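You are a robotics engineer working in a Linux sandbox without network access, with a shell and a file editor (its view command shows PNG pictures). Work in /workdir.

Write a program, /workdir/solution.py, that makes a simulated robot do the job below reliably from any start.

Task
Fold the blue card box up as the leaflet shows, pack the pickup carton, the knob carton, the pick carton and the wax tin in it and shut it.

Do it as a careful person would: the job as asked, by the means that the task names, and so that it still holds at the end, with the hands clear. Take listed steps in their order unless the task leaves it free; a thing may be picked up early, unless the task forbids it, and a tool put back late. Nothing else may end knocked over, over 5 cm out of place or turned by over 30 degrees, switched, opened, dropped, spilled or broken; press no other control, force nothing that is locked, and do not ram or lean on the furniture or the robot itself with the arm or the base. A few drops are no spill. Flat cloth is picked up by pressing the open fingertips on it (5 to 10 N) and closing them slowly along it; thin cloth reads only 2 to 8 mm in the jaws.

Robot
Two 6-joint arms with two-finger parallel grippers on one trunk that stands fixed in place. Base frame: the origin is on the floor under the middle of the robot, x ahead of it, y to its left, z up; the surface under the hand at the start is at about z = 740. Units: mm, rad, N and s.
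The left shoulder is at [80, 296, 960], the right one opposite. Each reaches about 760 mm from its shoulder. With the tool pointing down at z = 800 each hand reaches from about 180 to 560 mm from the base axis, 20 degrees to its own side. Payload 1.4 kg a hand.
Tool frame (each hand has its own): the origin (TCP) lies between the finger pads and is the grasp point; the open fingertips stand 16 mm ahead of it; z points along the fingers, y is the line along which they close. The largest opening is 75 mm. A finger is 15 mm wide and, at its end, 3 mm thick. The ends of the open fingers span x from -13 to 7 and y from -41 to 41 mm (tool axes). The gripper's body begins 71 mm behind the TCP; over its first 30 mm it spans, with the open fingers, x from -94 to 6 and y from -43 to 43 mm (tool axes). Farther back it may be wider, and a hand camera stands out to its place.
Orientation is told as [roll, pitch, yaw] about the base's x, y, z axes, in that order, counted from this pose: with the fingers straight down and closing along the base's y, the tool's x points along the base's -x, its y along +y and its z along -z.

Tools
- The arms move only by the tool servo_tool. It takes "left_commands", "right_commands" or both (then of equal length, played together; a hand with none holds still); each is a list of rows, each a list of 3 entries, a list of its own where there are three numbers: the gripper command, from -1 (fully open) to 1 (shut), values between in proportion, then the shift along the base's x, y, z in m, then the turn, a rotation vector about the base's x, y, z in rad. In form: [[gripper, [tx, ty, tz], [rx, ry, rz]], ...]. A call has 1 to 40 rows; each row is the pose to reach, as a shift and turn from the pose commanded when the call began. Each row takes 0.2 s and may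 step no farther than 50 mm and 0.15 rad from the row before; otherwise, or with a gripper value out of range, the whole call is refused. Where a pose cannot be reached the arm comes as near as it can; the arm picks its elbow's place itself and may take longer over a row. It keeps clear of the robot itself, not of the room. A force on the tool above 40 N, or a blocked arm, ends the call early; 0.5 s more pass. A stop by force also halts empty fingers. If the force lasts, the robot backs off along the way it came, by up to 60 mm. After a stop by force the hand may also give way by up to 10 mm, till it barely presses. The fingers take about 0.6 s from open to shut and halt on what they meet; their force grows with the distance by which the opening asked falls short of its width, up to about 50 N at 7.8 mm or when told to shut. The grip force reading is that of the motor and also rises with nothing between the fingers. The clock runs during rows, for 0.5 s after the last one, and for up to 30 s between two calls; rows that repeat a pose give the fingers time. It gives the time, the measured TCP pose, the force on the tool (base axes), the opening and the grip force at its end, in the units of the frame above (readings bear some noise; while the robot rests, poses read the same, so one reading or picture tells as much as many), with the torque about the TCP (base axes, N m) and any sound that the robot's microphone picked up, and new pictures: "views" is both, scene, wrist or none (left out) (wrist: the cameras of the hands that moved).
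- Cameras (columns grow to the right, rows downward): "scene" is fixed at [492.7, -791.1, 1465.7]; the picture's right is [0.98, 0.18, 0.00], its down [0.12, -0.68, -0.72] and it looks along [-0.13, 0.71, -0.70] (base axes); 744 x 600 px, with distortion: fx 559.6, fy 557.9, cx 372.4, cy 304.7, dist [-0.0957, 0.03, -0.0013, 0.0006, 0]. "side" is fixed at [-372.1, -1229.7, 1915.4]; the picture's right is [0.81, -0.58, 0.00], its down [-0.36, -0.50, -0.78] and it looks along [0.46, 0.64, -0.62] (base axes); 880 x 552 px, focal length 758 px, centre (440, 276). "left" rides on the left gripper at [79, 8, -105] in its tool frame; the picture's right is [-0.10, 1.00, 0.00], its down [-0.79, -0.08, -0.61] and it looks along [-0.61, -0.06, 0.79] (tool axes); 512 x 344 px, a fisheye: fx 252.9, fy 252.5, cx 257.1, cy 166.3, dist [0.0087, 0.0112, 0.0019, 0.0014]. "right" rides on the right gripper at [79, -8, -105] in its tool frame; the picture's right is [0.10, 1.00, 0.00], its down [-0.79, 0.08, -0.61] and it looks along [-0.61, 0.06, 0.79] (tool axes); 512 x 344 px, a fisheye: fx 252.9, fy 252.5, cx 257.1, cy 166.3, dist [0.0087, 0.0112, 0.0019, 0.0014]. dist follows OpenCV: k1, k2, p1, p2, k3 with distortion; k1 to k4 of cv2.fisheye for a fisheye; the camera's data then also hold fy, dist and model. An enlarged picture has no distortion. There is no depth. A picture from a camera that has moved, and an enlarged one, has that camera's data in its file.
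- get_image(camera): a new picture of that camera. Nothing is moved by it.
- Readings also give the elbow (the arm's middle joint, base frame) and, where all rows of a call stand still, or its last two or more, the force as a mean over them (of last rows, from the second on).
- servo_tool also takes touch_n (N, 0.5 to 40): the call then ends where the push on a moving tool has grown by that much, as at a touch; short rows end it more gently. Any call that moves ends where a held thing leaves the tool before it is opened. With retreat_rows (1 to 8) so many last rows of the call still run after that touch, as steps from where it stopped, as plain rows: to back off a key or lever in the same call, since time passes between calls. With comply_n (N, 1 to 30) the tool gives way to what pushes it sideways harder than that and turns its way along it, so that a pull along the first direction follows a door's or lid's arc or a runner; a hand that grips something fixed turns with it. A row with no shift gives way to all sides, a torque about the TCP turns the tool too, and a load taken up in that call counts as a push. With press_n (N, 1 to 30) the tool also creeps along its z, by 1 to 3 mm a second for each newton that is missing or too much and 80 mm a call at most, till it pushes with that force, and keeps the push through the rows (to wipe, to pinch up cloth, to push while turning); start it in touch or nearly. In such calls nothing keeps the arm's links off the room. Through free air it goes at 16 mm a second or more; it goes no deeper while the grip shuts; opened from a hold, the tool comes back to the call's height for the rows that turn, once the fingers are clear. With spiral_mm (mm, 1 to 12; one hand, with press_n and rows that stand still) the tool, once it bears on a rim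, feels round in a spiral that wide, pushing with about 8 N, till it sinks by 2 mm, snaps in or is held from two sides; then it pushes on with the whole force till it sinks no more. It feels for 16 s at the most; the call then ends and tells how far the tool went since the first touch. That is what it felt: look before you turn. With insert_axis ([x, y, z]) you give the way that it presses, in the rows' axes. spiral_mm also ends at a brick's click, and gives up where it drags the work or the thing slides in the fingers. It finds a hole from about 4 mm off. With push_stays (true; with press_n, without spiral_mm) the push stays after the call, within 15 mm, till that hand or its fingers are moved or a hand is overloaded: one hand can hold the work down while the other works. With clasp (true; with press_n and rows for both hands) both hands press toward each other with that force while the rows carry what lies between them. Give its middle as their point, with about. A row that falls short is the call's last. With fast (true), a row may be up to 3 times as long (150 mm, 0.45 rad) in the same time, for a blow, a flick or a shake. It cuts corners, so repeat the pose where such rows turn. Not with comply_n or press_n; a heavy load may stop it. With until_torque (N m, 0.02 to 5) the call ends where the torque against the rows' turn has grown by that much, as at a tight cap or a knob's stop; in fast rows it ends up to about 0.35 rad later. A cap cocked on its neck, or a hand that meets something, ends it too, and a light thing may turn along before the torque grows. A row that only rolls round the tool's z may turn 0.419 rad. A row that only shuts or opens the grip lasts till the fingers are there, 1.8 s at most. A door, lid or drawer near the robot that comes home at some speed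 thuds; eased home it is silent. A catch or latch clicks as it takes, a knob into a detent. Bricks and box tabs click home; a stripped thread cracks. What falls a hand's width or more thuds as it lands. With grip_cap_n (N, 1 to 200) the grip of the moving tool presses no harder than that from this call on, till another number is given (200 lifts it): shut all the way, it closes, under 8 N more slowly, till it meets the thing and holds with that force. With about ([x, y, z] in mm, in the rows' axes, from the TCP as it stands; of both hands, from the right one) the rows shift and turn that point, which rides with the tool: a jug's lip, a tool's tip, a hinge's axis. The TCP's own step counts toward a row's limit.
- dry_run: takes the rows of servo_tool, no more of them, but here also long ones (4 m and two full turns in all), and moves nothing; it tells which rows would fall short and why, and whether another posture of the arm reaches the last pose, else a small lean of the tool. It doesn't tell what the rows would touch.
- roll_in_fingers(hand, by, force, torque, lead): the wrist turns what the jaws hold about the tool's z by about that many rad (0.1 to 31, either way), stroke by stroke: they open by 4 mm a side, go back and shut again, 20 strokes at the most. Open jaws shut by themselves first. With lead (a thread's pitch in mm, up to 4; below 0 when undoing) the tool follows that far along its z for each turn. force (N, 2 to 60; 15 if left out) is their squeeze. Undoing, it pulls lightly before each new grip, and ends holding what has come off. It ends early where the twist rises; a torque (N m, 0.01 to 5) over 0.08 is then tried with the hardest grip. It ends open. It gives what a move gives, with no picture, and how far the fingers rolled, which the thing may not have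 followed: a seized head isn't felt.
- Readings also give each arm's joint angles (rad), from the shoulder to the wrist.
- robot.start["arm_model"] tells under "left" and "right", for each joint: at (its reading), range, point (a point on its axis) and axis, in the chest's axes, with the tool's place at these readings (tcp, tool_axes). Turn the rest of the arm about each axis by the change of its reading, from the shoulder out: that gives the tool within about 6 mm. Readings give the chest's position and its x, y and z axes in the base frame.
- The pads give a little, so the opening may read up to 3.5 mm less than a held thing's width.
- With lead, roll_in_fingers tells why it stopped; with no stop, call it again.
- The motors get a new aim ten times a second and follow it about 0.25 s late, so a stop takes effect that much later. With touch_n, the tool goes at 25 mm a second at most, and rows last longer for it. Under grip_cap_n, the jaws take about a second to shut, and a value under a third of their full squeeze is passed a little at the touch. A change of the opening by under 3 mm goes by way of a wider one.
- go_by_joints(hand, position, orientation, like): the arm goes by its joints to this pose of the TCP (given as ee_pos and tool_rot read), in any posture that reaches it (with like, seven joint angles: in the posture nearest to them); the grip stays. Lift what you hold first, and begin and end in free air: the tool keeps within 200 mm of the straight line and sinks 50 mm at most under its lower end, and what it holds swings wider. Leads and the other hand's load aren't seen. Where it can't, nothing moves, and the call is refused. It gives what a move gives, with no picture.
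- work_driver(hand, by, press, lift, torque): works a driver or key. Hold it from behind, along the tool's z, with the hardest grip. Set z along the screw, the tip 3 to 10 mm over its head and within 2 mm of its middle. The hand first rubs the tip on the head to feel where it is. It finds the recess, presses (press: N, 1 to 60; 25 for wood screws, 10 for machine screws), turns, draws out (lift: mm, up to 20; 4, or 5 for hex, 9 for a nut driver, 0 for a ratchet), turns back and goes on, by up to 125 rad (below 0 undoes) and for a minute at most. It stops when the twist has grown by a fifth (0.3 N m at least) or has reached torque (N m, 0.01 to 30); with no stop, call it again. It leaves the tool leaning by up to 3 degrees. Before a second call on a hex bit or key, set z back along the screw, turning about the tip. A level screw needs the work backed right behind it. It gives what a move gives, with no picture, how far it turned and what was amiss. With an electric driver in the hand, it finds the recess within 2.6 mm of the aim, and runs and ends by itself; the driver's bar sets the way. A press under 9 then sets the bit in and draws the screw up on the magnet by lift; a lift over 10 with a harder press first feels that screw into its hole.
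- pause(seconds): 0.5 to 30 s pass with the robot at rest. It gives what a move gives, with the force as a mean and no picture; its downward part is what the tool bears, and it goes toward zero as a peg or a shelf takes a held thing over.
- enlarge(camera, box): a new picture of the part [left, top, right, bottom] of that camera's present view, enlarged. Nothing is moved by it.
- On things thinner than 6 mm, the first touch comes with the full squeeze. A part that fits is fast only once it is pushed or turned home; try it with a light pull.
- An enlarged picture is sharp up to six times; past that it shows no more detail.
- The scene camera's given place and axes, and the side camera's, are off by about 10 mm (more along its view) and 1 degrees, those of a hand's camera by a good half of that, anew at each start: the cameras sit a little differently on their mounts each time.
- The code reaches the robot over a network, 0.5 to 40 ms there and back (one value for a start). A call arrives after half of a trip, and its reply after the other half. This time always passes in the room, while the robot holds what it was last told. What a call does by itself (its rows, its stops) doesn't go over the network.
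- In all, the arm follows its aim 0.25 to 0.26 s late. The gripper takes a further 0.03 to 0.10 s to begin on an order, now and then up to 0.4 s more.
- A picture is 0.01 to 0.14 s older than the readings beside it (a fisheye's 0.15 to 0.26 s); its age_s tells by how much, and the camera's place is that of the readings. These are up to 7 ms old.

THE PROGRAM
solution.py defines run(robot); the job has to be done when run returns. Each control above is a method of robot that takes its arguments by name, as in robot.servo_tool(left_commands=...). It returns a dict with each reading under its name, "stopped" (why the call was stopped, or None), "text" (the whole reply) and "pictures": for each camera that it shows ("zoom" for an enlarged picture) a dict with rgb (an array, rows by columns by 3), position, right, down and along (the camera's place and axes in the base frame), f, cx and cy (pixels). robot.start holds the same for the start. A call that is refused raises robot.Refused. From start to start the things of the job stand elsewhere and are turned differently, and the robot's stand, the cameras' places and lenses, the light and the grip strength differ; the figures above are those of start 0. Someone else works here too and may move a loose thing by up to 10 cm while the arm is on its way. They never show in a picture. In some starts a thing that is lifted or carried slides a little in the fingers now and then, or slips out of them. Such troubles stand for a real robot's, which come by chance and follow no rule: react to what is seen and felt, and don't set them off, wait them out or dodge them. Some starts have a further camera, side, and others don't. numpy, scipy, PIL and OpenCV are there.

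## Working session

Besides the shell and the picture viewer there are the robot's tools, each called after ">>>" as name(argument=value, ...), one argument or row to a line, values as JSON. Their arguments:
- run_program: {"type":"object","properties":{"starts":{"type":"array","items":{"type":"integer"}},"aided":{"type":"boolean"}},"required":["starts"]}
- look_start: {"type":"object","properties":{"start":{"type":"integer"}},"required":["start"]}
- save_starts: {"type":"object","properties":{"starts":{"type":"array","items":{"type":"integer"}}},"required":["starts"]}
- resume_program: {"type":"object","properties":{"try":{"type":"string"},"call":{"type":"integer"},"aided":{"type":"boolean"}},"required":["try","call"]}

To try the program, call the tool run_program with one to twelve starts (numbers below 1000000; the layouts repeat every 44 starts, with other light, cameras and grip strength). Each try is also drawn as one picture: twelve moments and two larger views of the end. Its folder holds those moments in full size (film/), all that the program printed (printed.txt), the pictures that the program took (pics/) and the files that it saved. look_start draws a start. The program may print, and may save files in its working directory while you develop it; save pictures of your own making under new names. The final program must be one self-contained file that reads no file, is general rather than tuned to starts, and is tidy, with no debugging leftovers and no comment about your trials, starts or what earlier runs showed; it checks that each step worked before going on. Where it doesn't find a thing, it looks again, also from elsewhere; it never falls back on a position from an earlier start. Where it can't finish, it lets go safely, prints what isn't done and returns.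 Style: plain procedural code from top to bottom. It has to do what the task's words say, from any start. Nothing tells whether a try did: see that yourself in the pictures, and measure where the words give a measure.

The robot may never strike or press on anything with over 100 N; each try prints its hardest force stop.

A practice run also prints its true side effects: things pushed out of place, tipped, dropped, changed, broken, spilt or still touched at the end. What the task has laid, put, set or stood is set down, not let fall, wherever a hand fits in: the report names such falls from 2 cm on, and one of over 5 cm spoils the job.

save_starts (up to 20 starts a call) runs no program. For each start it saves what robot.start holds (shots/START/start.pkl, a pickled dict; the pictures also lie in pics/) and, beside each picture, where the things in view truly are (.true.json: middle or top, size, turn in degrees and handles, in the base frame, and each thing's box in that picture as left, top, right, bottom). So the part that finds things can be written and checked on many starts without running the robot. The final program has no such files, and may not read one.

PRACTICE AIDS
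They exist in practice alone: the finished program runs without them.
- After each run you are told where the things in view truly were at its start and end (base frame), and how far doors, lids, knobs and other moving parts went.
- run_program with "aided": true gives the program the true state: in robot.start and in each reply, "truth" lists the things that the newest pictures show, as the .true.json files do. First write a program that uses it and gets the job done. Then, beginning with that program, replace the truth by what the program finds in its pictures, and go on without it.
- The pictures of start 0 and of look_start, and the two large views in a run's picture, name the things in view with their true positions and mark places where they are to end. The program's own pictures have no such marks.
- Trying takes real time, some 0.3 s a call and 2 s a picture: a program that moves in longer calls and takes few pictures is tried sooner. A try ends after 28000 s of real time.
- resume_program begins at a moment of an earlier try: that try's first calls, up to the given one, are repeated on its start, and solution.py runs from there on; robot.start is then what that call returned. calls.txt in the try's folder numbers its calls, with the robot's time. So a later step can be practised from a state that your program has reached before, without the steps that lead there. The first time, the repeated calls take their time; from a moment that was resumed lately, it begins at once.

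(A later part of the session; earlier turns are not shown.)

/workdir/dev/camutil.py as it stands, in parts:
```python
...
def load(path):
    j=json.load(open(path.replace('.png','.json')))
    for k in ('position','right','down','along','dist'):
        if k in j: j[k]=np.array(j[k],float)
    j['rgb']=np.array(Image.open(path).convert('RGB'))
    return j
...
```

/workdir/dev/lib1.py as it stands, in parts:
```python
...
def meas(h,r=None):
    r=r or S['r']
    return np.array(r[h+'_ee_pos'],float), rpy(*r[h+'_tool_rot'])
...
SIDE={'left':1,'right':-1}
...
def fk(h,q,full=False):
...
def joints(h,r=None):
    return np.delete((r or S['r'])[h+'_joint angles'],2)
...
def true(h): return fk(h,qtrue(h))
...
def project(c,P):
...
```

>>> resume_program(
  try="079_start0",
  call=468,
  aided=true,
)

```text
start 0: the program ran to its end; ended at 1022 s after 111 calls; force stops 0; side effects: none; picture: runs/084_start0/film.png
truly, at the start (base frame, mm): blue card box middle [354.0, -99.0, 741.0], turned -155.0 degrees; pickup carton middle [388.0, 181.0, 753.0], turned -76.0 degrees; blue card box inside top [355.0, -100.0, 743.0], turned -155.0 degrees; knob carton middle [244.0, 146.0, 752.0], turned -35.0 degrees; pick carton middle [293.0, 256.0, 749.0], turned 123.0 degrees; wax tin middle [518.0, 220.0, 749.0], turned 92.0 degrees; blue card box right front ear middle [192.0, -56.0, 741.0], turned to -0.0 degrees (shut 90.0, open 0.0); blue card box right side middle [238.0, -153.0, 741.0], turned to -0.0 degrees (shut 90.0, open 0.0); blue card box front wall middle [308.0, -1.0, 741.0], turned to -0.0 degrees (shut 90.0, open 0.0); blue card box wall top middle [295.0, 26.0, 741.0], turned to 0.0 degrees (shut 90.0, open 0.0); new roller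 middle [338.0, 360.0, 758.0], turned -70.0 degrees; blue card box inner wall middle [283.0, 53.0, 741.0], turned to 0.0 degrees (shut 90.0, open 0.0); blue card box right back ear middle [284.0, -250.0, 741.0], turned to 0.0 degrees (shut 90.0, open 0.0); blue card box back wall middle [400.0, -196.0, 741.0], turned to -0.0 degrees (shut 90.0, open 0.0); crank middle [353.0, 485.0, 805.0], turned -90.0 degrees; blue card box left front ear middle [424.0, 53.0, 741.0], turned to -0.0 degrees (shut 90.0, open 0.0)
truly, at the end (base frame, mm): blue card box middle [390.0, 5.0, 741.0], turned -179.0 degrees; pickup carton middle [392.0, 4.0, 756.0], turned -89.0 degrees; blue card box inside top [390.0, 4.0, 743.0], turned -179.0 degrees; knob carton middle [449.0, 14.0, 755.0], turned -88.0 degrees; pick carton middle [332.0, 31.0, 752.0], turned -179.0 degrees; wax tin middle [335.0, -29.0, 752.0], turned 94.0 degrees; new roller middle [338.0, 360.0, 758.0], turned -70.0 degrees; crank middle [353.0, 485.0, 805.0], turned -90.0 degrees; red thumb nut middle [353.0, 520.0, 813.0], turned -90.0 degrees; small black nut middle [376.0, 487.0, 779.0], turned -90.0 degrees; white spacer middle [353.0, 520.0, 802.0], turned -93.0 degrees; brass guide roller middle [376.0, 487.0, 767.0], turned -90.0 degrees; rusty roller middle [353.0, 520.0, 778.0], turned -90.0 degrees; small black nut middle [376.0, 553.0, 779.0], turned -90.0 degrees; brass guide roller middle [376.0, 553.0, 767.0], turned -90.0 degrees; gold dome knob middle [273.0, -559.0, 749.0], turned -90.0 degrees
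truly, parts that move: blue card box right front ear turns from 90 (shut) to 0 (open) degrees: -0 at the start, -0 to 89.6 on the way, 89.6 at the end; blue card box right side turns from 90 (shut) to 0 (open) degrees: -0 at the start, -0 to 89.5 on the way, 89.5 at the end; blue card box front wall turns from 90 (shut) to 0 (open) degrees: -0 at the start, -0 to 89.5 on the way, 89.5 at the end; blue card box wall top turns from 90 (shut) to 0 (open) degrees: 0 at the start, 0 to 92.6 on the way, 92.6 at the end; blue card box inner wall turns from 90 (shut) to 0 (open) degrees: 0 at the start, 0 to 86.7 on the way, 86.7 at the end; blue card box right back ear turns from 90 (shut) to 0 (open) degrees: 0 at the start, 0 to 91.6 on the way, 89.7 at the end; blue card box back wall turns from 90 (shut) to 0 (open) degrees: -0 at the start, -0 to 90.5 on the way, 88.6 at the end; blue card box left front ear turns from 90 (shut) to 0 (open) degrees: -0 at the start, -0 to 89.6 on the way, 89.6 at the end
knob carton 35.2 49.7 35.2
pickup carton 45.8 50.2 45.6
wax tin 46.0 49.9 46.0
pick carton 36.1 49.7 36.1
[90 40] [ -1.3 157.1] [-4.  2.] BW90.5 LID37.2 FL59.9 390 3 
off [ -1.1 157. ] [-4.  1.] BW90.5 LID37.4 FL59.9 390 3 
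down [ 36.5 109.3] [ 2. -1.] BW90.5 LID65.5 FL59.9 390 3 
take [ 37.1 103. ] [93.5 53.5] [-1.  4.] BWNone LID66.6 FL59.9 390 3
back [ 37.4 102.5] [93.8 53. ] [-1.  3.] BW90.5 LID66.8 FL59.9 390 3
over [ 34.5 107.6] [ 88.4 104.9] [ 3. -0.] BW90.3 LID65.2 FL59.9 390 3
(85, 67) [ 36.7 101.1] [76.6 82.9] [-0.  0.] BW90.4 LID68.9 FL79.6 390 3
(103, 68) [ 34.7 103.3] [64.6 80.9] [0. 1.] BW90.4 LID68.2 FL101.8 390 3
(103, 74) [39.5 87.9] [67.  62.8] [2. 3.] BW90.4 LID74.2 FL102.3 390 3
(102, 78) [42.3 79.3] [68.4 52.5] [0. 5.] BW90.4 LID77.7 FL101.6 390 3
let [41.6 79.8] [99.4 71.9] [4. 0.] BW87.9 LID79.8 FL94.5 390 5
press [47.3 46. ] [105.2  39.4] [0. 7.] BW90.4 LID92.0 FL88.2 390 6
free [47.  64.2] [104.8  57. ] [-1. -2.] BW88.6 LID92.4 FL87.5 390 5
clear [299.2 172.4] [357.5 172.5] [-0.  1.] BWNone LIDNone FLNone 390 5
end [299.3 172.3] [357.6 172.4] [-1.  1.] BWNone LIDNone FLNone 390 5
| WT92.6
```

```bash
cd /workdir; ls runs/084_start0 runs/084_start0/pics | tail -8; cp $(ls runs/084_start0/pics/*zoom.png | tail -1) /tmp/last.png; cat runs/084_start0/*.txt | grep -i -E "lid" | tail -3 | cut -c1-600
```

```text
640_zoom.json
640_zoom.png
646_zoom.json
646_zoom.png
649_zoom.json
649_zoom.png
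650_zoom.json
650_zoom.png
free [47.  64.2] [104.8  57. ] [-1. -2.] BW88.6 LID92.4 FL87.5 390 5
clear [299.2 172.4] [357.5 172.5] [-0.  1.] BWNone LIDNone FLNone 390 5
end [299.3 172.3] [357.6 172.4] [-1.  1.] BWNone LIDNone FLNone 390 5
```

View /workdir/runs/084_start0/film.png

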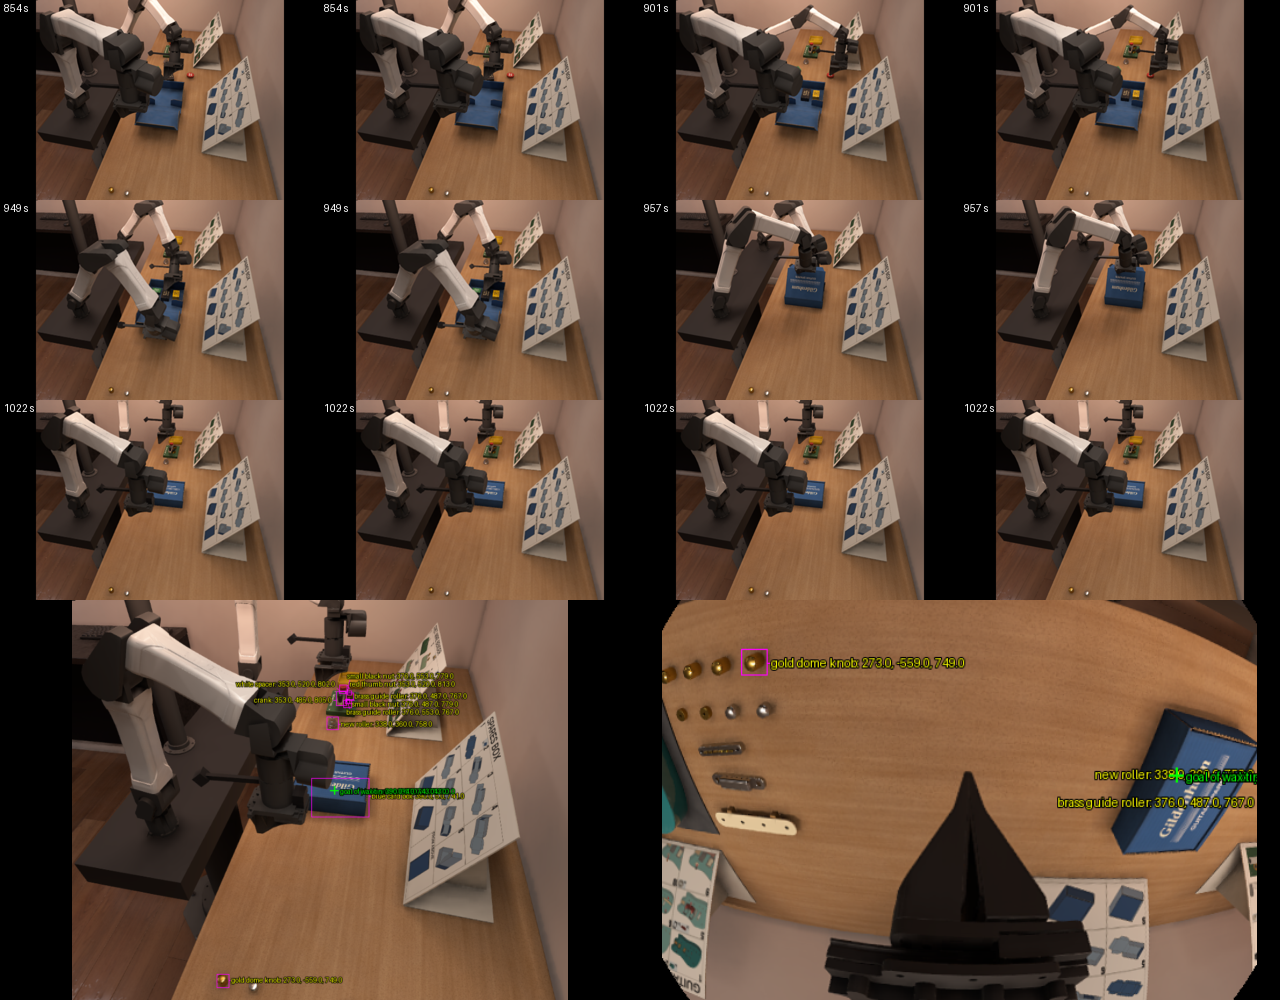

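```bash
cd /workdir; cat dev/flatfit.py dev/camutil.py; python3 - <<'EOF'
import json,glob,pickle,numpy as np
for s in range(20):
    T={}
    for f in glob.glob(f'shots/{s}/pics/*.true.json'):
        for t in json.load(open(f))['things']: T[t['name']+str(np.round(t.get('centre',[0,0]))[:2]) if t['name'] not in('blue card box','pickup carton','knob carton','pick carton','wax tin','new roller') else t['name']]=t
    b=T['blue card box']; o=f"{s} box {b['centre'][0]:.0f},{b['centre'][1]:.0f},{(b['yaw']+360)%360-180:.0f} "
    for n in('pickup carton','knob carton','pick carton','wax tin','new roller'):
        o+=(f"{n[:5]} {T[n]['centre'][0]:.0f},{T[n]['centre'][1]:.0f} " if n in T else f'{n[:5]} ? ')
    ys=[t['centre'][1] for n,t in T.items() if 'centre' in t and t['centre'][1]<-300 and 'blue' not in n]
    print(o,'parts',max(ys) if ys else None, [f.split('_')[-1][:-10] for f in sorted(glob.glob(f'shots/{s}/pics/*.true.json'))][2:])
EOF
```

```text
import sys; sys.path.insert(0,'/workdir/dev')
from camutil import *
from scipy.spatial.transform import Rotation as Rot
from scipy.optimize import least_squares
from scipy.ndimage import map_coordinates, gaussian_filter
HALF=np.array([(0,192),(39,192),(40,195),(71,195),(72,192),(96.5,192),(98.5,141.1),(98.5,134.5),(101.5,134.5),(101.5,78.2),(103.5,78.2),(103.5,137.5),(143,137.5),(153.5,118),(153.5,78.2),(155,78.2),(155,-78.2),(153.5,-78.2),(153.5,-118),(143,-137.5),(104.5,-137.5),(104.5,-78.2),(101.5,-78.2),(101.5,-134.5),(97.1,-134.5),(97.1,-139.5),(105,-142),(117,-151),(131,-166),(143,-187),(143,-262),(97.1,-280),(97.1,-287.5),(92,-287.5),(81,-332),(0,-332)],float)
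def outline(H): return np.vstack([H,(H*[-1,1])[::-1][1:-1]])
def blueness(rgb):
    a=rgb.astype(np.float32)
    return (a[...,2]-a[...,0])/(a.sum(-1)+30)
def moved(c,x):
    d=dict(c); R=Rot.from_rotvec(x[3:6]).as_matrix()
    d['position']=c['position']+x[:3]
    for k in('right','down','along'): d[k]=R@c[k]
    return d
def samples(O,step=5):
    P=[];N=[];I=[]
    for i,(a,b) in enumerate(zip(O,np.roll(O,-1,0))):
        L=np.linalg.norm(b-a)
        if L<7: continue
        t=(b-a)/L
        for s in np.linspace(3,L-3,max(2,int(L/step))): P.append(a+t*s);N.append([-t[1],t[0]]);I.append(i)
    return np.array(P),np.array(N),np.array(I)
def W(P,pose,z=743):
    c,s=np.cos(pose[2]),np.sin(pose[2])
    return np.stack([pose[0]+c*P[:,0]-s*P[:,1],pose[1]+s*P[:,0]+c*P[:,1],0*P[:,0]+z],-1)
def fit(c,pose,H=HALF,ranges=(30,30,16,10,6,4,3,3)):
    B=gaussian_filter(blueness(c['rgb']),0.6); bl=np.median(B[B>0.05]); 
    bright=c['rgb'].astype(np.float32)
    P,N,I=samples(outline(H)); 
    slit=(abs(abs(P[:,0])-102.5)<2.6)&(abs(N[:,0])>.9)&(abs(P[:,1])<139)
    P,N,I=P[~slit],N[~slit],I[~slit]
    X=W(P,pose); X2=W(P+N,pose); x=np.zeros(6); h,w=B.shape
    E=gaussian_filter(bright[...,2]-0.8*bright[...,0],0.6)
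    for rg in ranges:
        d=moved(c,x); q=project(d,X); T=project(d,W(P+np.c_[N[:,1],-N[:,0]],pose))-q; n=np.c_[-T[:,1],T[:,0]]; n*=np.sign(((project(d,X2)-q)*n).sum(1))[:,None]; n/=np.linalg.norm(n,axis=1)[:,None]
        s=np.arange(-rg-3,rg+3.01,0.25); pts=q[:,None]+n[:,None]*s[None,:,None]
        pr=map_coordinates(E,[pts[...,1],pts[...,0]],order=1,cval=np.nan); pb=map_coordinates(B,[pts[...,1],pts[...,0]],order=1,cval=np.nan)
        g=pr[:,8:-16]-pr[:,16:-8]; g=np.where((pb[:,:-24]>0.5*bl)&(pb[:,24:]<-0.12),g,0); g=np.nan_to_num(g)
        k=g.argmax(1); ok=(g.max(1)>8)&(k>0)&(k<g.shape[1]-1)&((X-d['position'])@d['along']>20)
        e=q+n*s[12:-12][k][:,None]
        f=lambda x:np.r_[((project(moved(c,x),X[ok])-e[ok])*n[ok]).sum(1),x[:3]/30,x[3:]/0.15]
        r=least_squares(f,x,loss='cauchy',f_scale=max(0.5,rg/6),x_scale=[1,1,1,.003,.003,.003]); x=r.x
    res=f(x)[:-6]
    sc=((project(moved(c,x),X2)-project(moved(c,x),X))*n).sum(1)[ok]
    return x,moved(c,x),res,I[ok],sc
def draw(c,pose,H=HALF,k=2):
    im=cv2.resize(c['rgb'],None,fx=k,fy=k,interpolation=cv2.INTER_CUBIC)
    P,_,_=samples(outline(H),3); q=(project(c,W(P,pose))+.5)*k-.5
    for a in q: cv2.circle(im,(int(round(a[0])),int(round(a[1]))),1,(255,255,0),-1)
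    return im
import numpy as np, json, cv2
from PIL import Image
def load(path):
    j=json.load(open(path.replace('.png','.json')))
    for k in ('position','right','down','along','dist'):
        if k in j: j[k]=np.array(j[k],float)
    j['rgb']=np.array(Image.open(path).convert('RGB'))
    return j
def project(c,P):
    P=np.asarray(P,float)-c['position']
    x,y,z=P@c['right'],P@c['down'],P@c['along']
    m=c.get('model')
    if m=='fisheye':
        r=np.hypot(x,y)+1e-9; t=np.arctan2(r,z); k=c['dist']
        d=t*(1+k[0]*t**2+k[1]*t**4+k[2]*t**6+k[3]*t**8)
        a,b=x/r*d,y/r*d
    else:
        a,b=x/z,y/z
        if m=='radial':
            k1,k2,p1,p2,k3=c['dist']; r2=a*a+b*b; s=1+k1*r2+k2*r2*r2+k3*r2**3
            a,b=a*s+2*p1*a*b+p2*(r2+2*a*a),b*s+p1*(r2+2*b*b)+2*p2*a*b
    return np.stack([c['f']*a+c['cx'],c.get('fy',c['f'])*b+c['cy']],-1)
def topview(c,o,th,ur,vr,s,z=743):
    u,v=np.meshgrid(np.arange(ur[0],ur[1],1/s),np.arange(vr[1],vr[0],-1/s))
    P=np.stack([o[0]+u*np.cos(th)-v*np.sin(th),o[1]+u*np.sin(th)+v*np.cos(th),0*u+z],-1)
    q=project(c,P).astype(np.float32)
    return cv2.remap(c['rgb'],q[...,0],q[...,1],cv2.INTER_CUBIC)
0 box 354,-99,25 picku 388,181 knob  244,146 pick  293,256 wax t 518,220 new r 338,360  parts None ['scene', 'side']
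1 box 471,-127,-40 picku 573,218 knob  370,174 pick  620,91 wax t 375,103 new r 388,310  parts None ['scene', 'side']
2 box 430,-201,-9 picku 553,105 knob  371,59 pick  621,-27 wax t 318,175 new r ?  parts None ['scene', 'side']
3 box 419,-141,8 picku 705,116 knob  550,100 pick  442,144 wax t 535,191 new r ?  parts None ['scene', 'side']
4 box 425,-80,-18 picku 422,183 knob  546,146 pick  692,183 wax t 463,352 new r 388,360  parts None ['scene', 'side']
5 box 376,-138,25 picku 516,97 knob  239,124 pick  431,266 wax t 332,144 new r 338,310  parts None ['scene', 'side']
6 box 441,-173,-15 picku 636,118 knob  379,177 pick  463,88 wax t 539,195 new r 438,260  parts None ['scene', 'side']
7 box 296,-186,6 picku 512,128 knob  495,-55 pick  494,51 wax t 333,83 new r 288,210  parts None ['scene', 'side']
8 box 444,-45,-1 picku 653,119 knob  536,224 pick  364,236 wax t 642,273 new r 388,360  parts None ['scene', 'side']
9 box 427,-130,6 picku 488,331 knob  505,110 pick  308,121 wax t 671,155 new r 388,360  parts None ['scene', 'side']
10 box 370,-212,29 picku 521,118 knob  480,55 pick  267,52 wax t 196,181 new r ?  parts None ['scene', 'side']
11 box 463,-170,-6 picku 560,206 knob  650,250 pick  480,153 wax t 291,78 new r 388,360  parts None ['scene', 'side']
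12 box 479,-218,-34 picku 616,215 knob  375,111 pick  504,228 wax t 279,5 new r 388,310  parts None ['scene', 'side']
13 box 428,-245,-10 picku 312,-31 knob  518,70 pick  287,148 wax t 384,72 new r ?  parts None ['scene', 'side']
14 box 347,-134,-32 picku 476,96 knob  344,153 pick  444,245 wax t 579,55 new r 338,260  parts None ['scene', 'side']
15 box 378,-160,-4 picku 444,135 knob  446,265 pick  280,202 wax t 232,46 new r 338,310  parts None ['scene', 'side']
16 box 435,-133,-5 picku 577,169 knob  304,180 pick  419,208 wax t 457,315 new r 388,360  parts None ['scene', 'side']
17 box 513,-142,-13 picku 632,100 knob  525,232 pick  339,61 wax t 420,166 new r 438,310  parts None ['scene', 'side']
18 box 385,-188,-20 picku 690,140 knob  508,188 pick  275,32 wax t 384,171 new r 388,260  parts None ['scene', 'side']
19 box 464,-221,15 picku 407,49 knob  390,155 pick  555,103 wax t 272,127 new r 388,260  parts None ['scene', 'side']
```

```bash
cd /workdir; python3 - <<'EOF'
import cv2,numpy as np
ims=[]
for s in (0,3,5,8,11,14):
    ims.append(np.hstack([cv2.imread(f'shots/{s}/pics/000_{c}.png') for c in('left','right')]))
im=np.vstack([np.hstack(ims[i:i+2]) for i in(0,2,4)])
cv2.imwrite('/tmp/m.png',cv2.resize(im,None,fx=0.8,fy=0.8,interpolation=cv2.INTER_AREA))
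EOF
```

```text
(no output)
```

View /tmp/m.png

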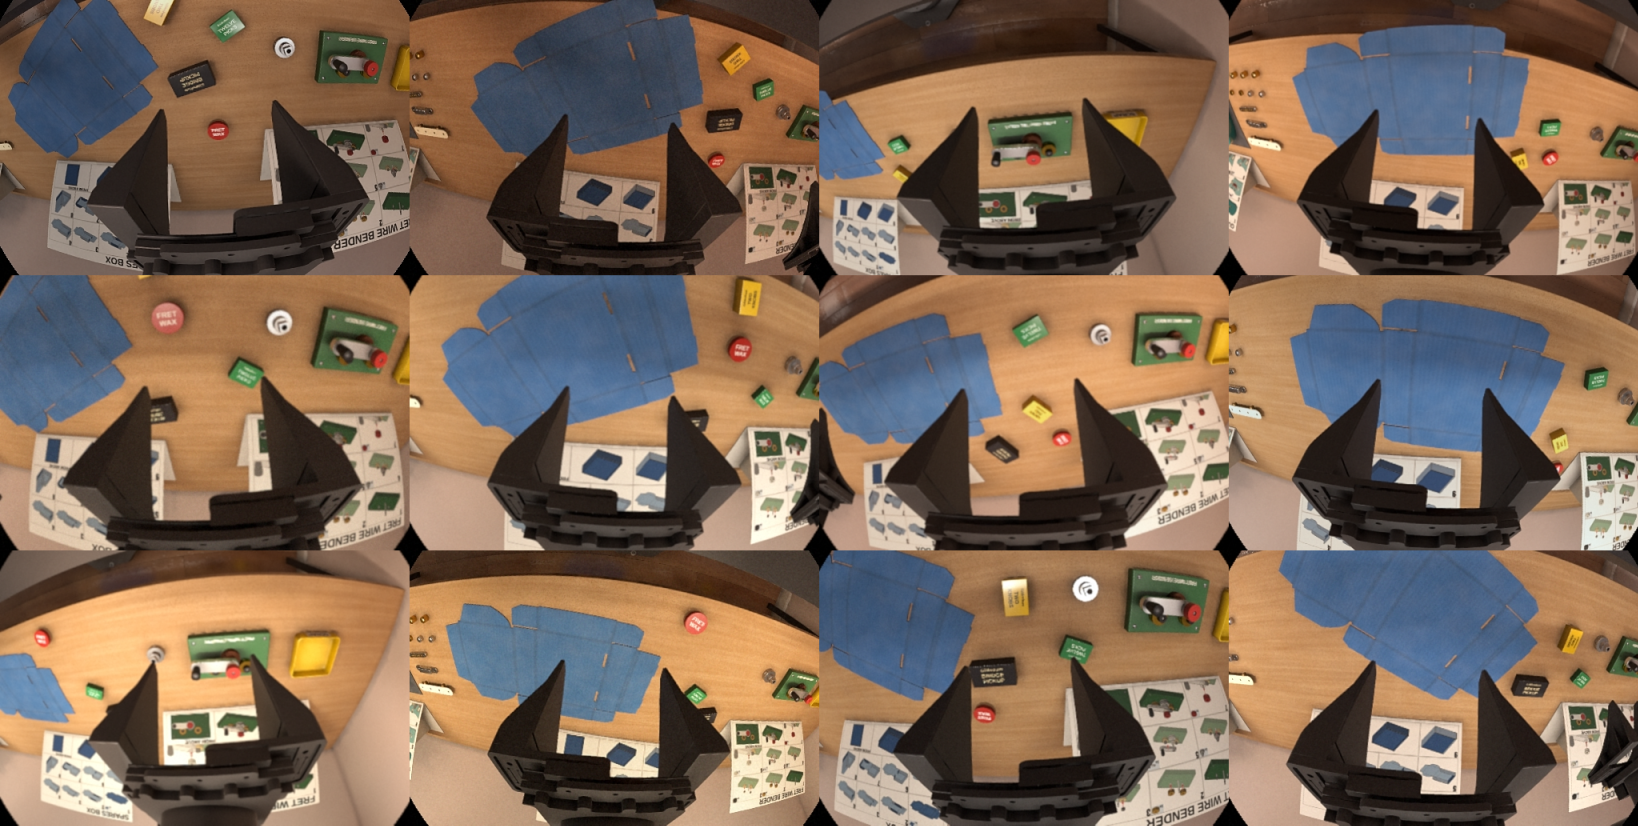

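```bash
cd /workdir; for f in e15 e16 e14 e17 e18 e20 e24; do echo "== $f"; cat dev/$f.py; done; echo == e28; head -24 dev/e28.py | cut -c1-420
```

```text
== e15
def run(robot):
    init(robot); h='right'; st=sense(False)
    lift(h,'S+',st,-20,top=35); st=sense()
    two_push('S+',st); st=sense()
    carry(h,'S+',st,dict(x=370,y=-105,th=-5)); st=sense()
    lift(h,'S-',st,-20,top=35); st=sense()
    two_push('S-',st,True); st=sense()
    lift(h,'IW',st,0,top=40); st=sense(say=True)
    press(h,(0,-25),ori(0,0,-20)); st=sense()
    for n in ('FE+','FE-'): push_ear('left',n,st,pitch=-20 if n=='FE+' else 10)
    st=sense(say=True)
== e16
def run(robot):
    init(robot); h='right'; st=sense(False)
    if MOCK(): ST.update(x=380,y=-105,th=-8); ST['S+']=ST['S-']=88; st=sense()
    lift(h,'WT',st,0,top=40); st=sense(say=True)
    press(h,(0,-25),ori(0,0,-20)); st=sense(); h='left'
    for s in (1,-1):
        push_ear(h,'FE'+SG[s],st,pitch=-20 if s>0 else 10,over=145); nudge(h,s,st,-22 if s>0 else 0)
    st=sense(say=True)
    W_=front_way(st,u=0)
    a=W_[0]; a0=(a[0]+B['R']@[0,10,3],a[1],0)
    go(h,*travel(h,(a0[0]+[0,0,40],a[1],0),z=830),a0); settle(h,2,1)
    def pr(i): print(i,tipv(h,-1)[1:],tipv(h,1)[1:],S['r'][h+'_finger_force'],round(S['r'][h+'_wrist_force'][2]),*[f'{n}{ang(n)}' for n in ('FW','WT','IW','FE+','FE-','S+','S-')])
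    go(h,*W_[:6],step=10)
    for i,w in enumerate(W_[6:],6):
        go(h,w,step=10); pr(i)
        if i%3==0: zoom(W(0,70,40),110)
    grip(h,0,5); pr('shut'); zoom(W(0,70,40),110)
    grip(h,50,3); p,R=A[h]['goal']; go(h,(p+[0,0,90],R)); park(h); unpress('right'); park('right'); sense(say=True)
== e14
def run(robot):
    init(robot); h='left'; st=sense(False)
    if MOCK():
        st=dict(x=380,y=-105,th=-8,IW=13); usebox(st); press('right',(0,-25),ori(0,0,-20))
    A['right']['wr']=lean_on('right',(0,0,-14))[3]
    W_,down=front_way(st,u=0)
    a=W_[0]; a0=(a[0]+B['R']@[0,10,0],a[1],0)
    go(h,*travel(h,(a0[0]+[0,0,40],a[1],0),z=830),a0); settle(h,2,1)
    def pr(i): print(i,tipv(h,-1)[1:],tipv(h,1)[1:],S['r'][h+'_finger_force'],np.round(S['r'][h+'_wrist_force'][1:]),*[f'{n}{ang(n)}' for n in ('FW','WT','IW','FE+','FE-','S+','S-')],angles()[:22] if 'box' in angles() else '')
    pr('s'); go(h,*W_[:7],step=10); pr(6)
    go('right',lean_on('right',(0,3,-18)))
    for i,w in enumerate(W_[7:],7):
        go(h,w,step=10); pr(i)
    zoom(W(0,70,40),110)
    go('right',lean_on('right',(0,0,-14)))
    for z,N in ((40,12),(25,14),(12,14)): go(h,down(z,38,N),step=6); pr(z)
    zoom(W(0,70,40),110)
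    go(h,down(14,38,2)); go(h,down(14,24,2),step=3); pr('24'); go(h,down(14,12,2),step=3); pr('12')
    grip(h,0,5); pr('shut'); zoom(W(0,70,40),110)
    grip(h,40,3); p,R=A[h]['goal']; go(h,(p+[0,0,90],R)); park(h); unpress('right'); park('right'); sense(say=True)
== e17
def run(robot):
    init(robot); h='left'; st=sense(False)
    if MOCK():
        ST.update(x=380,y=-105,th=-8); st=sense(); go(h,*travel(h,front_way(st)[0][-1]))
    W_,down=front_way(st,u=0)
    def pr(i): print(i,tipv(h,-1)[1:],S['r'][h+'_finger_gap'],S['r'][h+'_finger_force'],round(S['r'][h+'_wrist_force'][2]),*[f'{n}{ang(n)}' for n in ('FW','WT','IW')],angles()[:22] if 'box' in angles() else '')
    go(h,down(7,38,0),step=6); settle(h,1.5,2); pr('down')
    for g in (28,18,11): go(h,down(7,g,2),step=3); pr(g)
    grip(h,0,5); pr('squeeze')
    go(h,down(4,0,22),step=3); pr('load')
    grip(h,7,3); pr('7'); wait(1); pr('7')
    grip(h,10.5,3); pr('ease'); wait(1); pr('ease')
    go(h,down(3,10.5,0),step=3)
    grip(h,24,3); pr('open'); grip(h,40,2); pr('open'); p,R=A[h]['goal']; go(h,(p+[0,0,70],R)); grip(h,0,4); pr('up')
    R=ori(0); go(h,at((0,76.5,62),R,0,x=-3)); settle(h); go(h,at((0,76.5,52),R,0,x=-3),step=4); pr('touch')
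    for N in (15,28): go(h,at((0,76.5,54),R,0,x=-3,F=(0,0,-N)),step=4); pr('press')
    unpress(h); pr('up'); zoom(W(0,70,40),110); park(h)
== e18
def run(robot):
    init(robot); h='left'; st=sense(False)
    if MOCK(): ST.update(x=383,y=-100,th=-9); park('right')
    ST.update({'FW':90,'WT':88,'IW':92,'FE+':90,'FE-':90,'S+':90,'S-':90,'BE+':-13,'BE-':-38}); st=sense()
    carry('left','FW',st,dict(x=385,y=0,th=0),t=0); st=sense(say=True)
    for n in ('BE+','BE-'): two_ear(n,st,130); st=sense()
    for s in (1,-1):
        n='W'+SG[s]
        t=float((pt('LID',st,0,-222)-hinge(n,st)[0])@hinge(n,st)[1][:,0])
        lift('right',n,st,t,top=38); st=sense()
        two_push(n,st,spots=LIDSPOTS,ts=(t-20,t,t+20),over=135); st=sense()
    lift('right','FL',st,0,top=40); st=sense()
    two_push('FL',st,spots=LIDSPOTS,over=168); st=sense(say=True)
== e20
def run(robot):
    init(robot); h='right'; st=sense(False)
    if MOCK(): ST.update(x=385,y=4,th=0); park('right'); park('left')
    ST.update({'FW':90,'WT':88,'IW':92,'FE+':90,'FE-':90,'S+':90,'S-':90,'BE+':57,'BE-':74,'W+':93,'FL':102,'W-':25}); st=sense(say=True)
    two_push('W-',st,True,spots=LIDSPOTS,ts=(-203,-210),over=156); st=sense()
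== e24
def run(robot):
    init(robot); h='right'; st=sense(False)
    if MOCK(): ST.update(x=385,y=2,th=1); park('right'); park('left')
    ST.update({'FW':90,'WT':88,'IW':92,'FE+':90,'FE-':90,'S+':90,'S-':90,'BE+':57,'BE-':74,'W+':93,'FL':102,'W-':91,'BW':0,'LID':0}); st=sense()
    for n in ('BE+','BE-'): two_ear(n,st,155); st=sense(say=True)
    def pr(i): sense(); print(i,tipv(h,0)[1:],np.round(S['r'][h+'_wrist_force'][1:]),*[f'{n}{ang(n)}' for n in ('BW','LID','FL','W+','W-','BE+','BE-')],angles()[:22] if 'box' in angles() else '')
    press('left',(0,10),ori(0,0,28),12)
    way=[{**st,'BW':b,'LID':b/12,'FL':102-b/5} for b in np.linspace(0,37,9)]; u=-30
    flip=max((1,-1),key=lambda f:min(room_margin(h,*flap_grip(s,f,0,u=u)[:2])[0] for s in way))
    go(h,*travel(h,flap_grip(st,flip,30,r=75,u=u),z=830),flap_grip(st,flip,30,u=u)); settle(h,1.5,2); grip(h,0,5); pr('pinch')
    go(h,*[flap_grip(s,flip,0,u=u,F=frame('LID',s)[0][:,2]*1.2) for s in way[1:]],step=12); wait(2); pr('up')
    back=[{**st,'BW':b,'LID':1} for b in (30,24,18)]
    go(h,*[flap_grip(s,flip,0,u=u) for s in back],step=12); grip(h,30,3); go(h,flap_grip(back[-1],flip,30,r=75,u=u)); grip(h,0,3); pr('free'); st=sense()
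    zoom(pt('LID',st,0,-200),110); print(angles())
== e28
import time
def run(robot):
    init(robot); h='right'; l='left'; st=sense(False); t0=time.time()
    if MOCK(): ST.update(x=385,y=2,th=1); park('right'); park('left'); press('left',(0,10),ori(0,0,28),12)
    ST.update({'FW':90,'WT':88,'IW':92,'FE+':90,'FE-':90,'S+':90,'S-':90,'BE+':100,'BE-':92,'W+':93,'FL':102,'W-':91,'BW':6.5,'LID':0}); st=dict(ST); usebox(st)
    def pr(i,h='right'): sense(); print(i,tipv(h,0)[1:],np.round(S['r'][h+'_wrist_force'][1:]),*[f'{n}{ang(n)}' for n in ('BW','LID','FL')],f"{ST['x']:.0f} {ST['y']:.0f}",angles()[:26] if 'box' in angles() else '')
    way=lambda a,b,n:[{**st,'BW':b_,'LID':l} for b_,l in np.linspace(a,b,n)[1:]]
    A[l]['wr']=lean_on(l,(0,0,-12))[3]; go(l,lean_on(l,(0,0,-15)))
    R=ori(0); un=lambda y,F,c=0,up=0: at((0,-287.5-30*np.cos(rad(y))+(5+c)*np.sin(rad(y)),3+30*np.sin(rad(y))+3*np.cos(rad(y))+up),R,0,x=-3,F=(0,-F*np.sin(rad(y)),-F*np.cos(rad(y))))
    go(h,*travel(h,un(102,0,18,70),z=830),un(102,0,18,15)); go(h,*[un(y,(104-y)/12) for y in np.linspace(100,22,9)],step=8); settle(h,2,2); pr('unbend'); go(h,un(40,0),un(60,0,10),un(70,0,15,60),step=12); pr('rest')
    st['FL']=ang('FL') or 58
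    if MOCK(): st['FL']=58
    up=[{**st,'BW':b,'LID':b/12,'FL':st['FL']+8-b/4} for b in np.linspace(3,58,11)]; u=-45; flip=1; s0=up[0]
    go(h,*travel(h,flap_grip(s0,flip,30,r=75,u=u),z=830),flap_grip(s0,flip,30,u=u)); settle(h,1.5,2); grip(h,0,5)
    go(h,*[flap_grip(s,flip,0,u=u,F=frame('LID',s)[0][:,2]*1.2) for s in up[1:]],step=12); pr('up')
    back=[{**st,'BW':b,'LID':1} for b in (48,40,32,24)]
    go(h,*[flap_grip(s,flip,0,u=u) for s in back],step=12); grip(h,30,3); go(h,flap_grip(back[-1],flip,30,r=75,u=u)); grip(h,0,3)
    go(h,*travel(h,(np.array([300,-400,1000.]),R0,0),z=960)); unpress(l); pr('free'); zoom(pt('BW',st,0,-110),60); print(angles())
    for n,a in (('knob carton',(244,146,-35)),('pickup carton',(388,181,-76)),('wax tin',(518,220,0)),('pick carton',(293,256,123))): pack(l,n,*a)
    shut(st,pr)
def shut(st,pr):
    h='right'; l='left'; fl=st['FL']; st.update(x=ST['x'],y=ST['y'],th=ST['th'],BW=21,LID=1)
    way=lambda a,b,n:[{**st,'BW':b_,'LID':l} for b_,l in np.linspace(a,b,n)[1:]]
    R=ori(20,0,35); go(l,*travel(l,at((2,0,36),R,0,x=-3),z=830)); settle(l,1.5,2); go(l,at((2,0,25),R,0,x=-3),step=4); go(l,at((2,0,27),R,0,x=-3,F=(0,0,-12)),step=4)
```

```bash
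cd /workdir; python3 - <<'EOF'
import pickle,numpy as np
exec(open('dev/lib1.py').read())
np.set_printoptions(precision=2,suppress=True,linewidth=170)
for s in range(20):
    r=pickle.load(open(f'shots/{s}/start.pkl','rb'))
    if s==0: print(r.keys(), r['pictures']['left'].keys())
    o=[]
    for h in SIDE:
        c=r['pictures'][h]; p,R=meas(h,r); q=joints(h,r)
        o+=[(np.array(c['position'])-p)@R, np.array(c['along'])@R,round(c['f']),c['rgb'].shape[:2], round(float(np.linalg.norm(fk(h,q)[0]-p)),1)]
    print(s,r['chest position'],np.array(r['chest axes'])[0],*o[:5],o[5],o[7])
EOF
```

```text
dict_keys(['stopped', 'text', 'time', 'left_ee_pos', 'left_tool_rot', 'left_wrist_force', 'left_ft_torque', 'left_finger_gap', 'left_finger_force', 'left_joint angles', 'left_elbow', 'right_ee_pos', 'right_tool_rot', 'right_wrist_force', 'right_ft_torque', 'right_finger_gap', 'right_finger_force', 'right_joint angles', 'right_elbow', 'chest position', 'chest axes', 'pictures', 'arm_model']) dict_keys(['position', 'right', 'down', 'along', 'f', 'cx', 'cy', 'fy', 'dist', 'model', 'age_s', 'rgb'])
0 [0.1, -0.1, 960.0] [1. 0. 0.] [  78.81    7.1  -105.03] [-0.61 -0.06  0.79] 253 (344, 512) 0.3 [  79.45   -7.75 -104.88] 253
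1 [-0.1, 0.0, 959.9] [1. 0. 0.] [  79.8     7.29 -104.8 ] [-0.61 -0.06  0.79] 253 (344, 512) 0.4 [  79.12   -7.19 -104.71] 253
2 [-0.2, 0.0, 959.9] [1. 0. 0.] [  79.66    8.49 -104.85] [-0.61 -0.06  0.79] 253 (344, 512) 0.2 [  79.51   -7.82 -104.51] 253
3 [0.1, 0.1, 959.9] [1. 0. 0.] [  79.37    6.76 -104.93] [-0.61 -0.06  0.79] 253 (344, 512) 0.5 [  79.2    -7.39 -104.61] 253
4 [-0.0, 0.0, 960.0] [1. 0. 0.] [  79.32    6.93 -104.85] [-0.61 -0.06  0.79] 253 (344, 512) 0.6 [  79.3    -7.41 -104.9 ] 253
5 [0.2, -0.2, 960.2] [1. 0. 0.] [  79.31    8.59 -104.91] [-0.61 -0.06  0.79] 253 (344, 512) 0.3 [  79.22   -8.48 -104.63] 253
6 [0.1, 0.2, 960.0] [1. 0. 0.] [  79.57    8.34 -104.88] [-0.61 -0.06  0.79] 253 (344, 512) 0.3 [  78.7    -7.69 -104.83] 253
7 [-0.1, -0.0, 960.1] [1. 0. 0.] [  78.37    7.96 -104.87] [-0.61 -0.06  0.79] 253 (344, 512) 0.4 [  79.42   -7.81 -104.76] 253
8 [-0.0, -0.1, 960.2] [1. 0. 0.] [  80.19    7.76 -104.58] [-0.61 -0.06  0.79] 253 (344, 512) 0.1 [  78.79   -7.39 -104.59] 253
9 [0.1, 0.0, 960.0] [1. 0. 0.] [  79.47    8.55 -104.75] [-0.61 -0.06  0.79] 253 (344, 512) 0.2 [  78.7    -8.08 -104.31] 253
10 [0.0, -0.1, 960.1] [1. 0. 0.] [  78.75    6.68 -105.  ] [-0.61 -0.06  0.79] 253 (344, 512) 0.2 [  79.44   -7.57 -104.66] 253
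11 [0.0, 0.0, 960.0] [1. 0. 0.] [  78.56    8.65 -104.6 ] [-0.61 -0.06  0.79] 253 (344, 512) 0.8 [  79.28   -8.5  -104.43] 253
12 [-0.0, -0.0, 959.9] [1. 0. 0.] [  78.38    7.18 -104.72] [-0.61 -0.06  0.79] 253 (344, 512) 0.5 [  79.82   -7.72 -104.72] 253
13 [0.1, -0.0, 960.0] [1. 0. 0.] [  80.46    7.99 -104.76] [-0.61 -0.06  0.79] 253 (344, 512) 0.3 [  78.9    -7.49 -105.13] 253
14 [0.0, 0.0, 960.2] [1. 0. 0.] [  79.17    7.02 -105.04] [-0.61 -0.06  0.79] 253 (344, 512) 0.3 [  79.51   -7.67 -104.99] 253
15 [-0.1, -0.1, 960.1] [1. 0. 0.] [  80.21    7.1  -104.34] [-0.61 -0.06  0.79] 253 (344, 512) 0.6 [  79.09   -7.51 -104.76] 253
16 [-0.0, 0.1, 959.9] [1. 0. 0.] [  79.58    7.24 -104.88] [-0.61 -0.06  0.79] 253 (344, 512) 0.4 [  79.22   -7.51 -104.68] 253
17 [-0.1, 0.1, 960.1] [1. 0. 0.] [  78.66    7.04 -104.99] [-0.61 -0.06  0.79] 253 (344, 512) 0.3 [  79.73   -7.2  -104.61] 253
18 [0.0, 0.1, 960.2] [1. 0. 0.] [  78.82    6.86 -104.89] [-0.61 -0.06  0.79] 253 (344, 512) 0.3 [  79.52   -7.71 -104.84] 253
19 [-0.1, -0.0, 960.1] [1. 0. 0.] [  80.17    8.23 -105.  ] [-0.61 -0.06  0.79] 253 (344, 512) 0.3 [  78.78   -7.76 -104.87] 253
```

```bash
cd /workdir; python3 - <<'EOF'
import pickle,numpy as np,cv2
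exec(open('dev/lib1.py').read())
ims=[]
for s,h in ((0,'left'),(3,'right'),(8,'right'),(11,'right')):
    r=pickle.load(open(f'shots/{s}/start.pkl','rb')); c=r['pictures'][h]; p,R=meas(h,r)
    for k in('position','right','down','along'): c[k]=np.array(c[k])
    im=(255*(c['rgb']/255.)**0.55).astype(np.uint8)[100:330,70:450]; k=2
    im=cv2.resize(im,None,fx=k,fy=k,interpolation=cv2.INTER_CUBIC)
    for f in(-1,1):
        for x,col in((7,(255,0,0)),(-13,(0,255,0))):
            P=[(x if x>0 else -13-.84*D,f*37.5,16-D) for D in range(0,88,8)]+[(x if x>0 else -13-.84*D,f*(41+.18*D),16-D) for D in range(0,88,8)]
            for q in project(c,p+np.array(P)@R.T): cv2.circle(im,tuple(np.round((q-[70,100]+.5)*k-.5).astype(int).tolist()),2,col,-1)
    ims.append(im)
cv2.imwrite('/tmp/m.png',np.vstack([np.hstack(ims[:2]),np.hstack(ims[2:])])[...,::-1])
EOF
```

```text
(no output)
```

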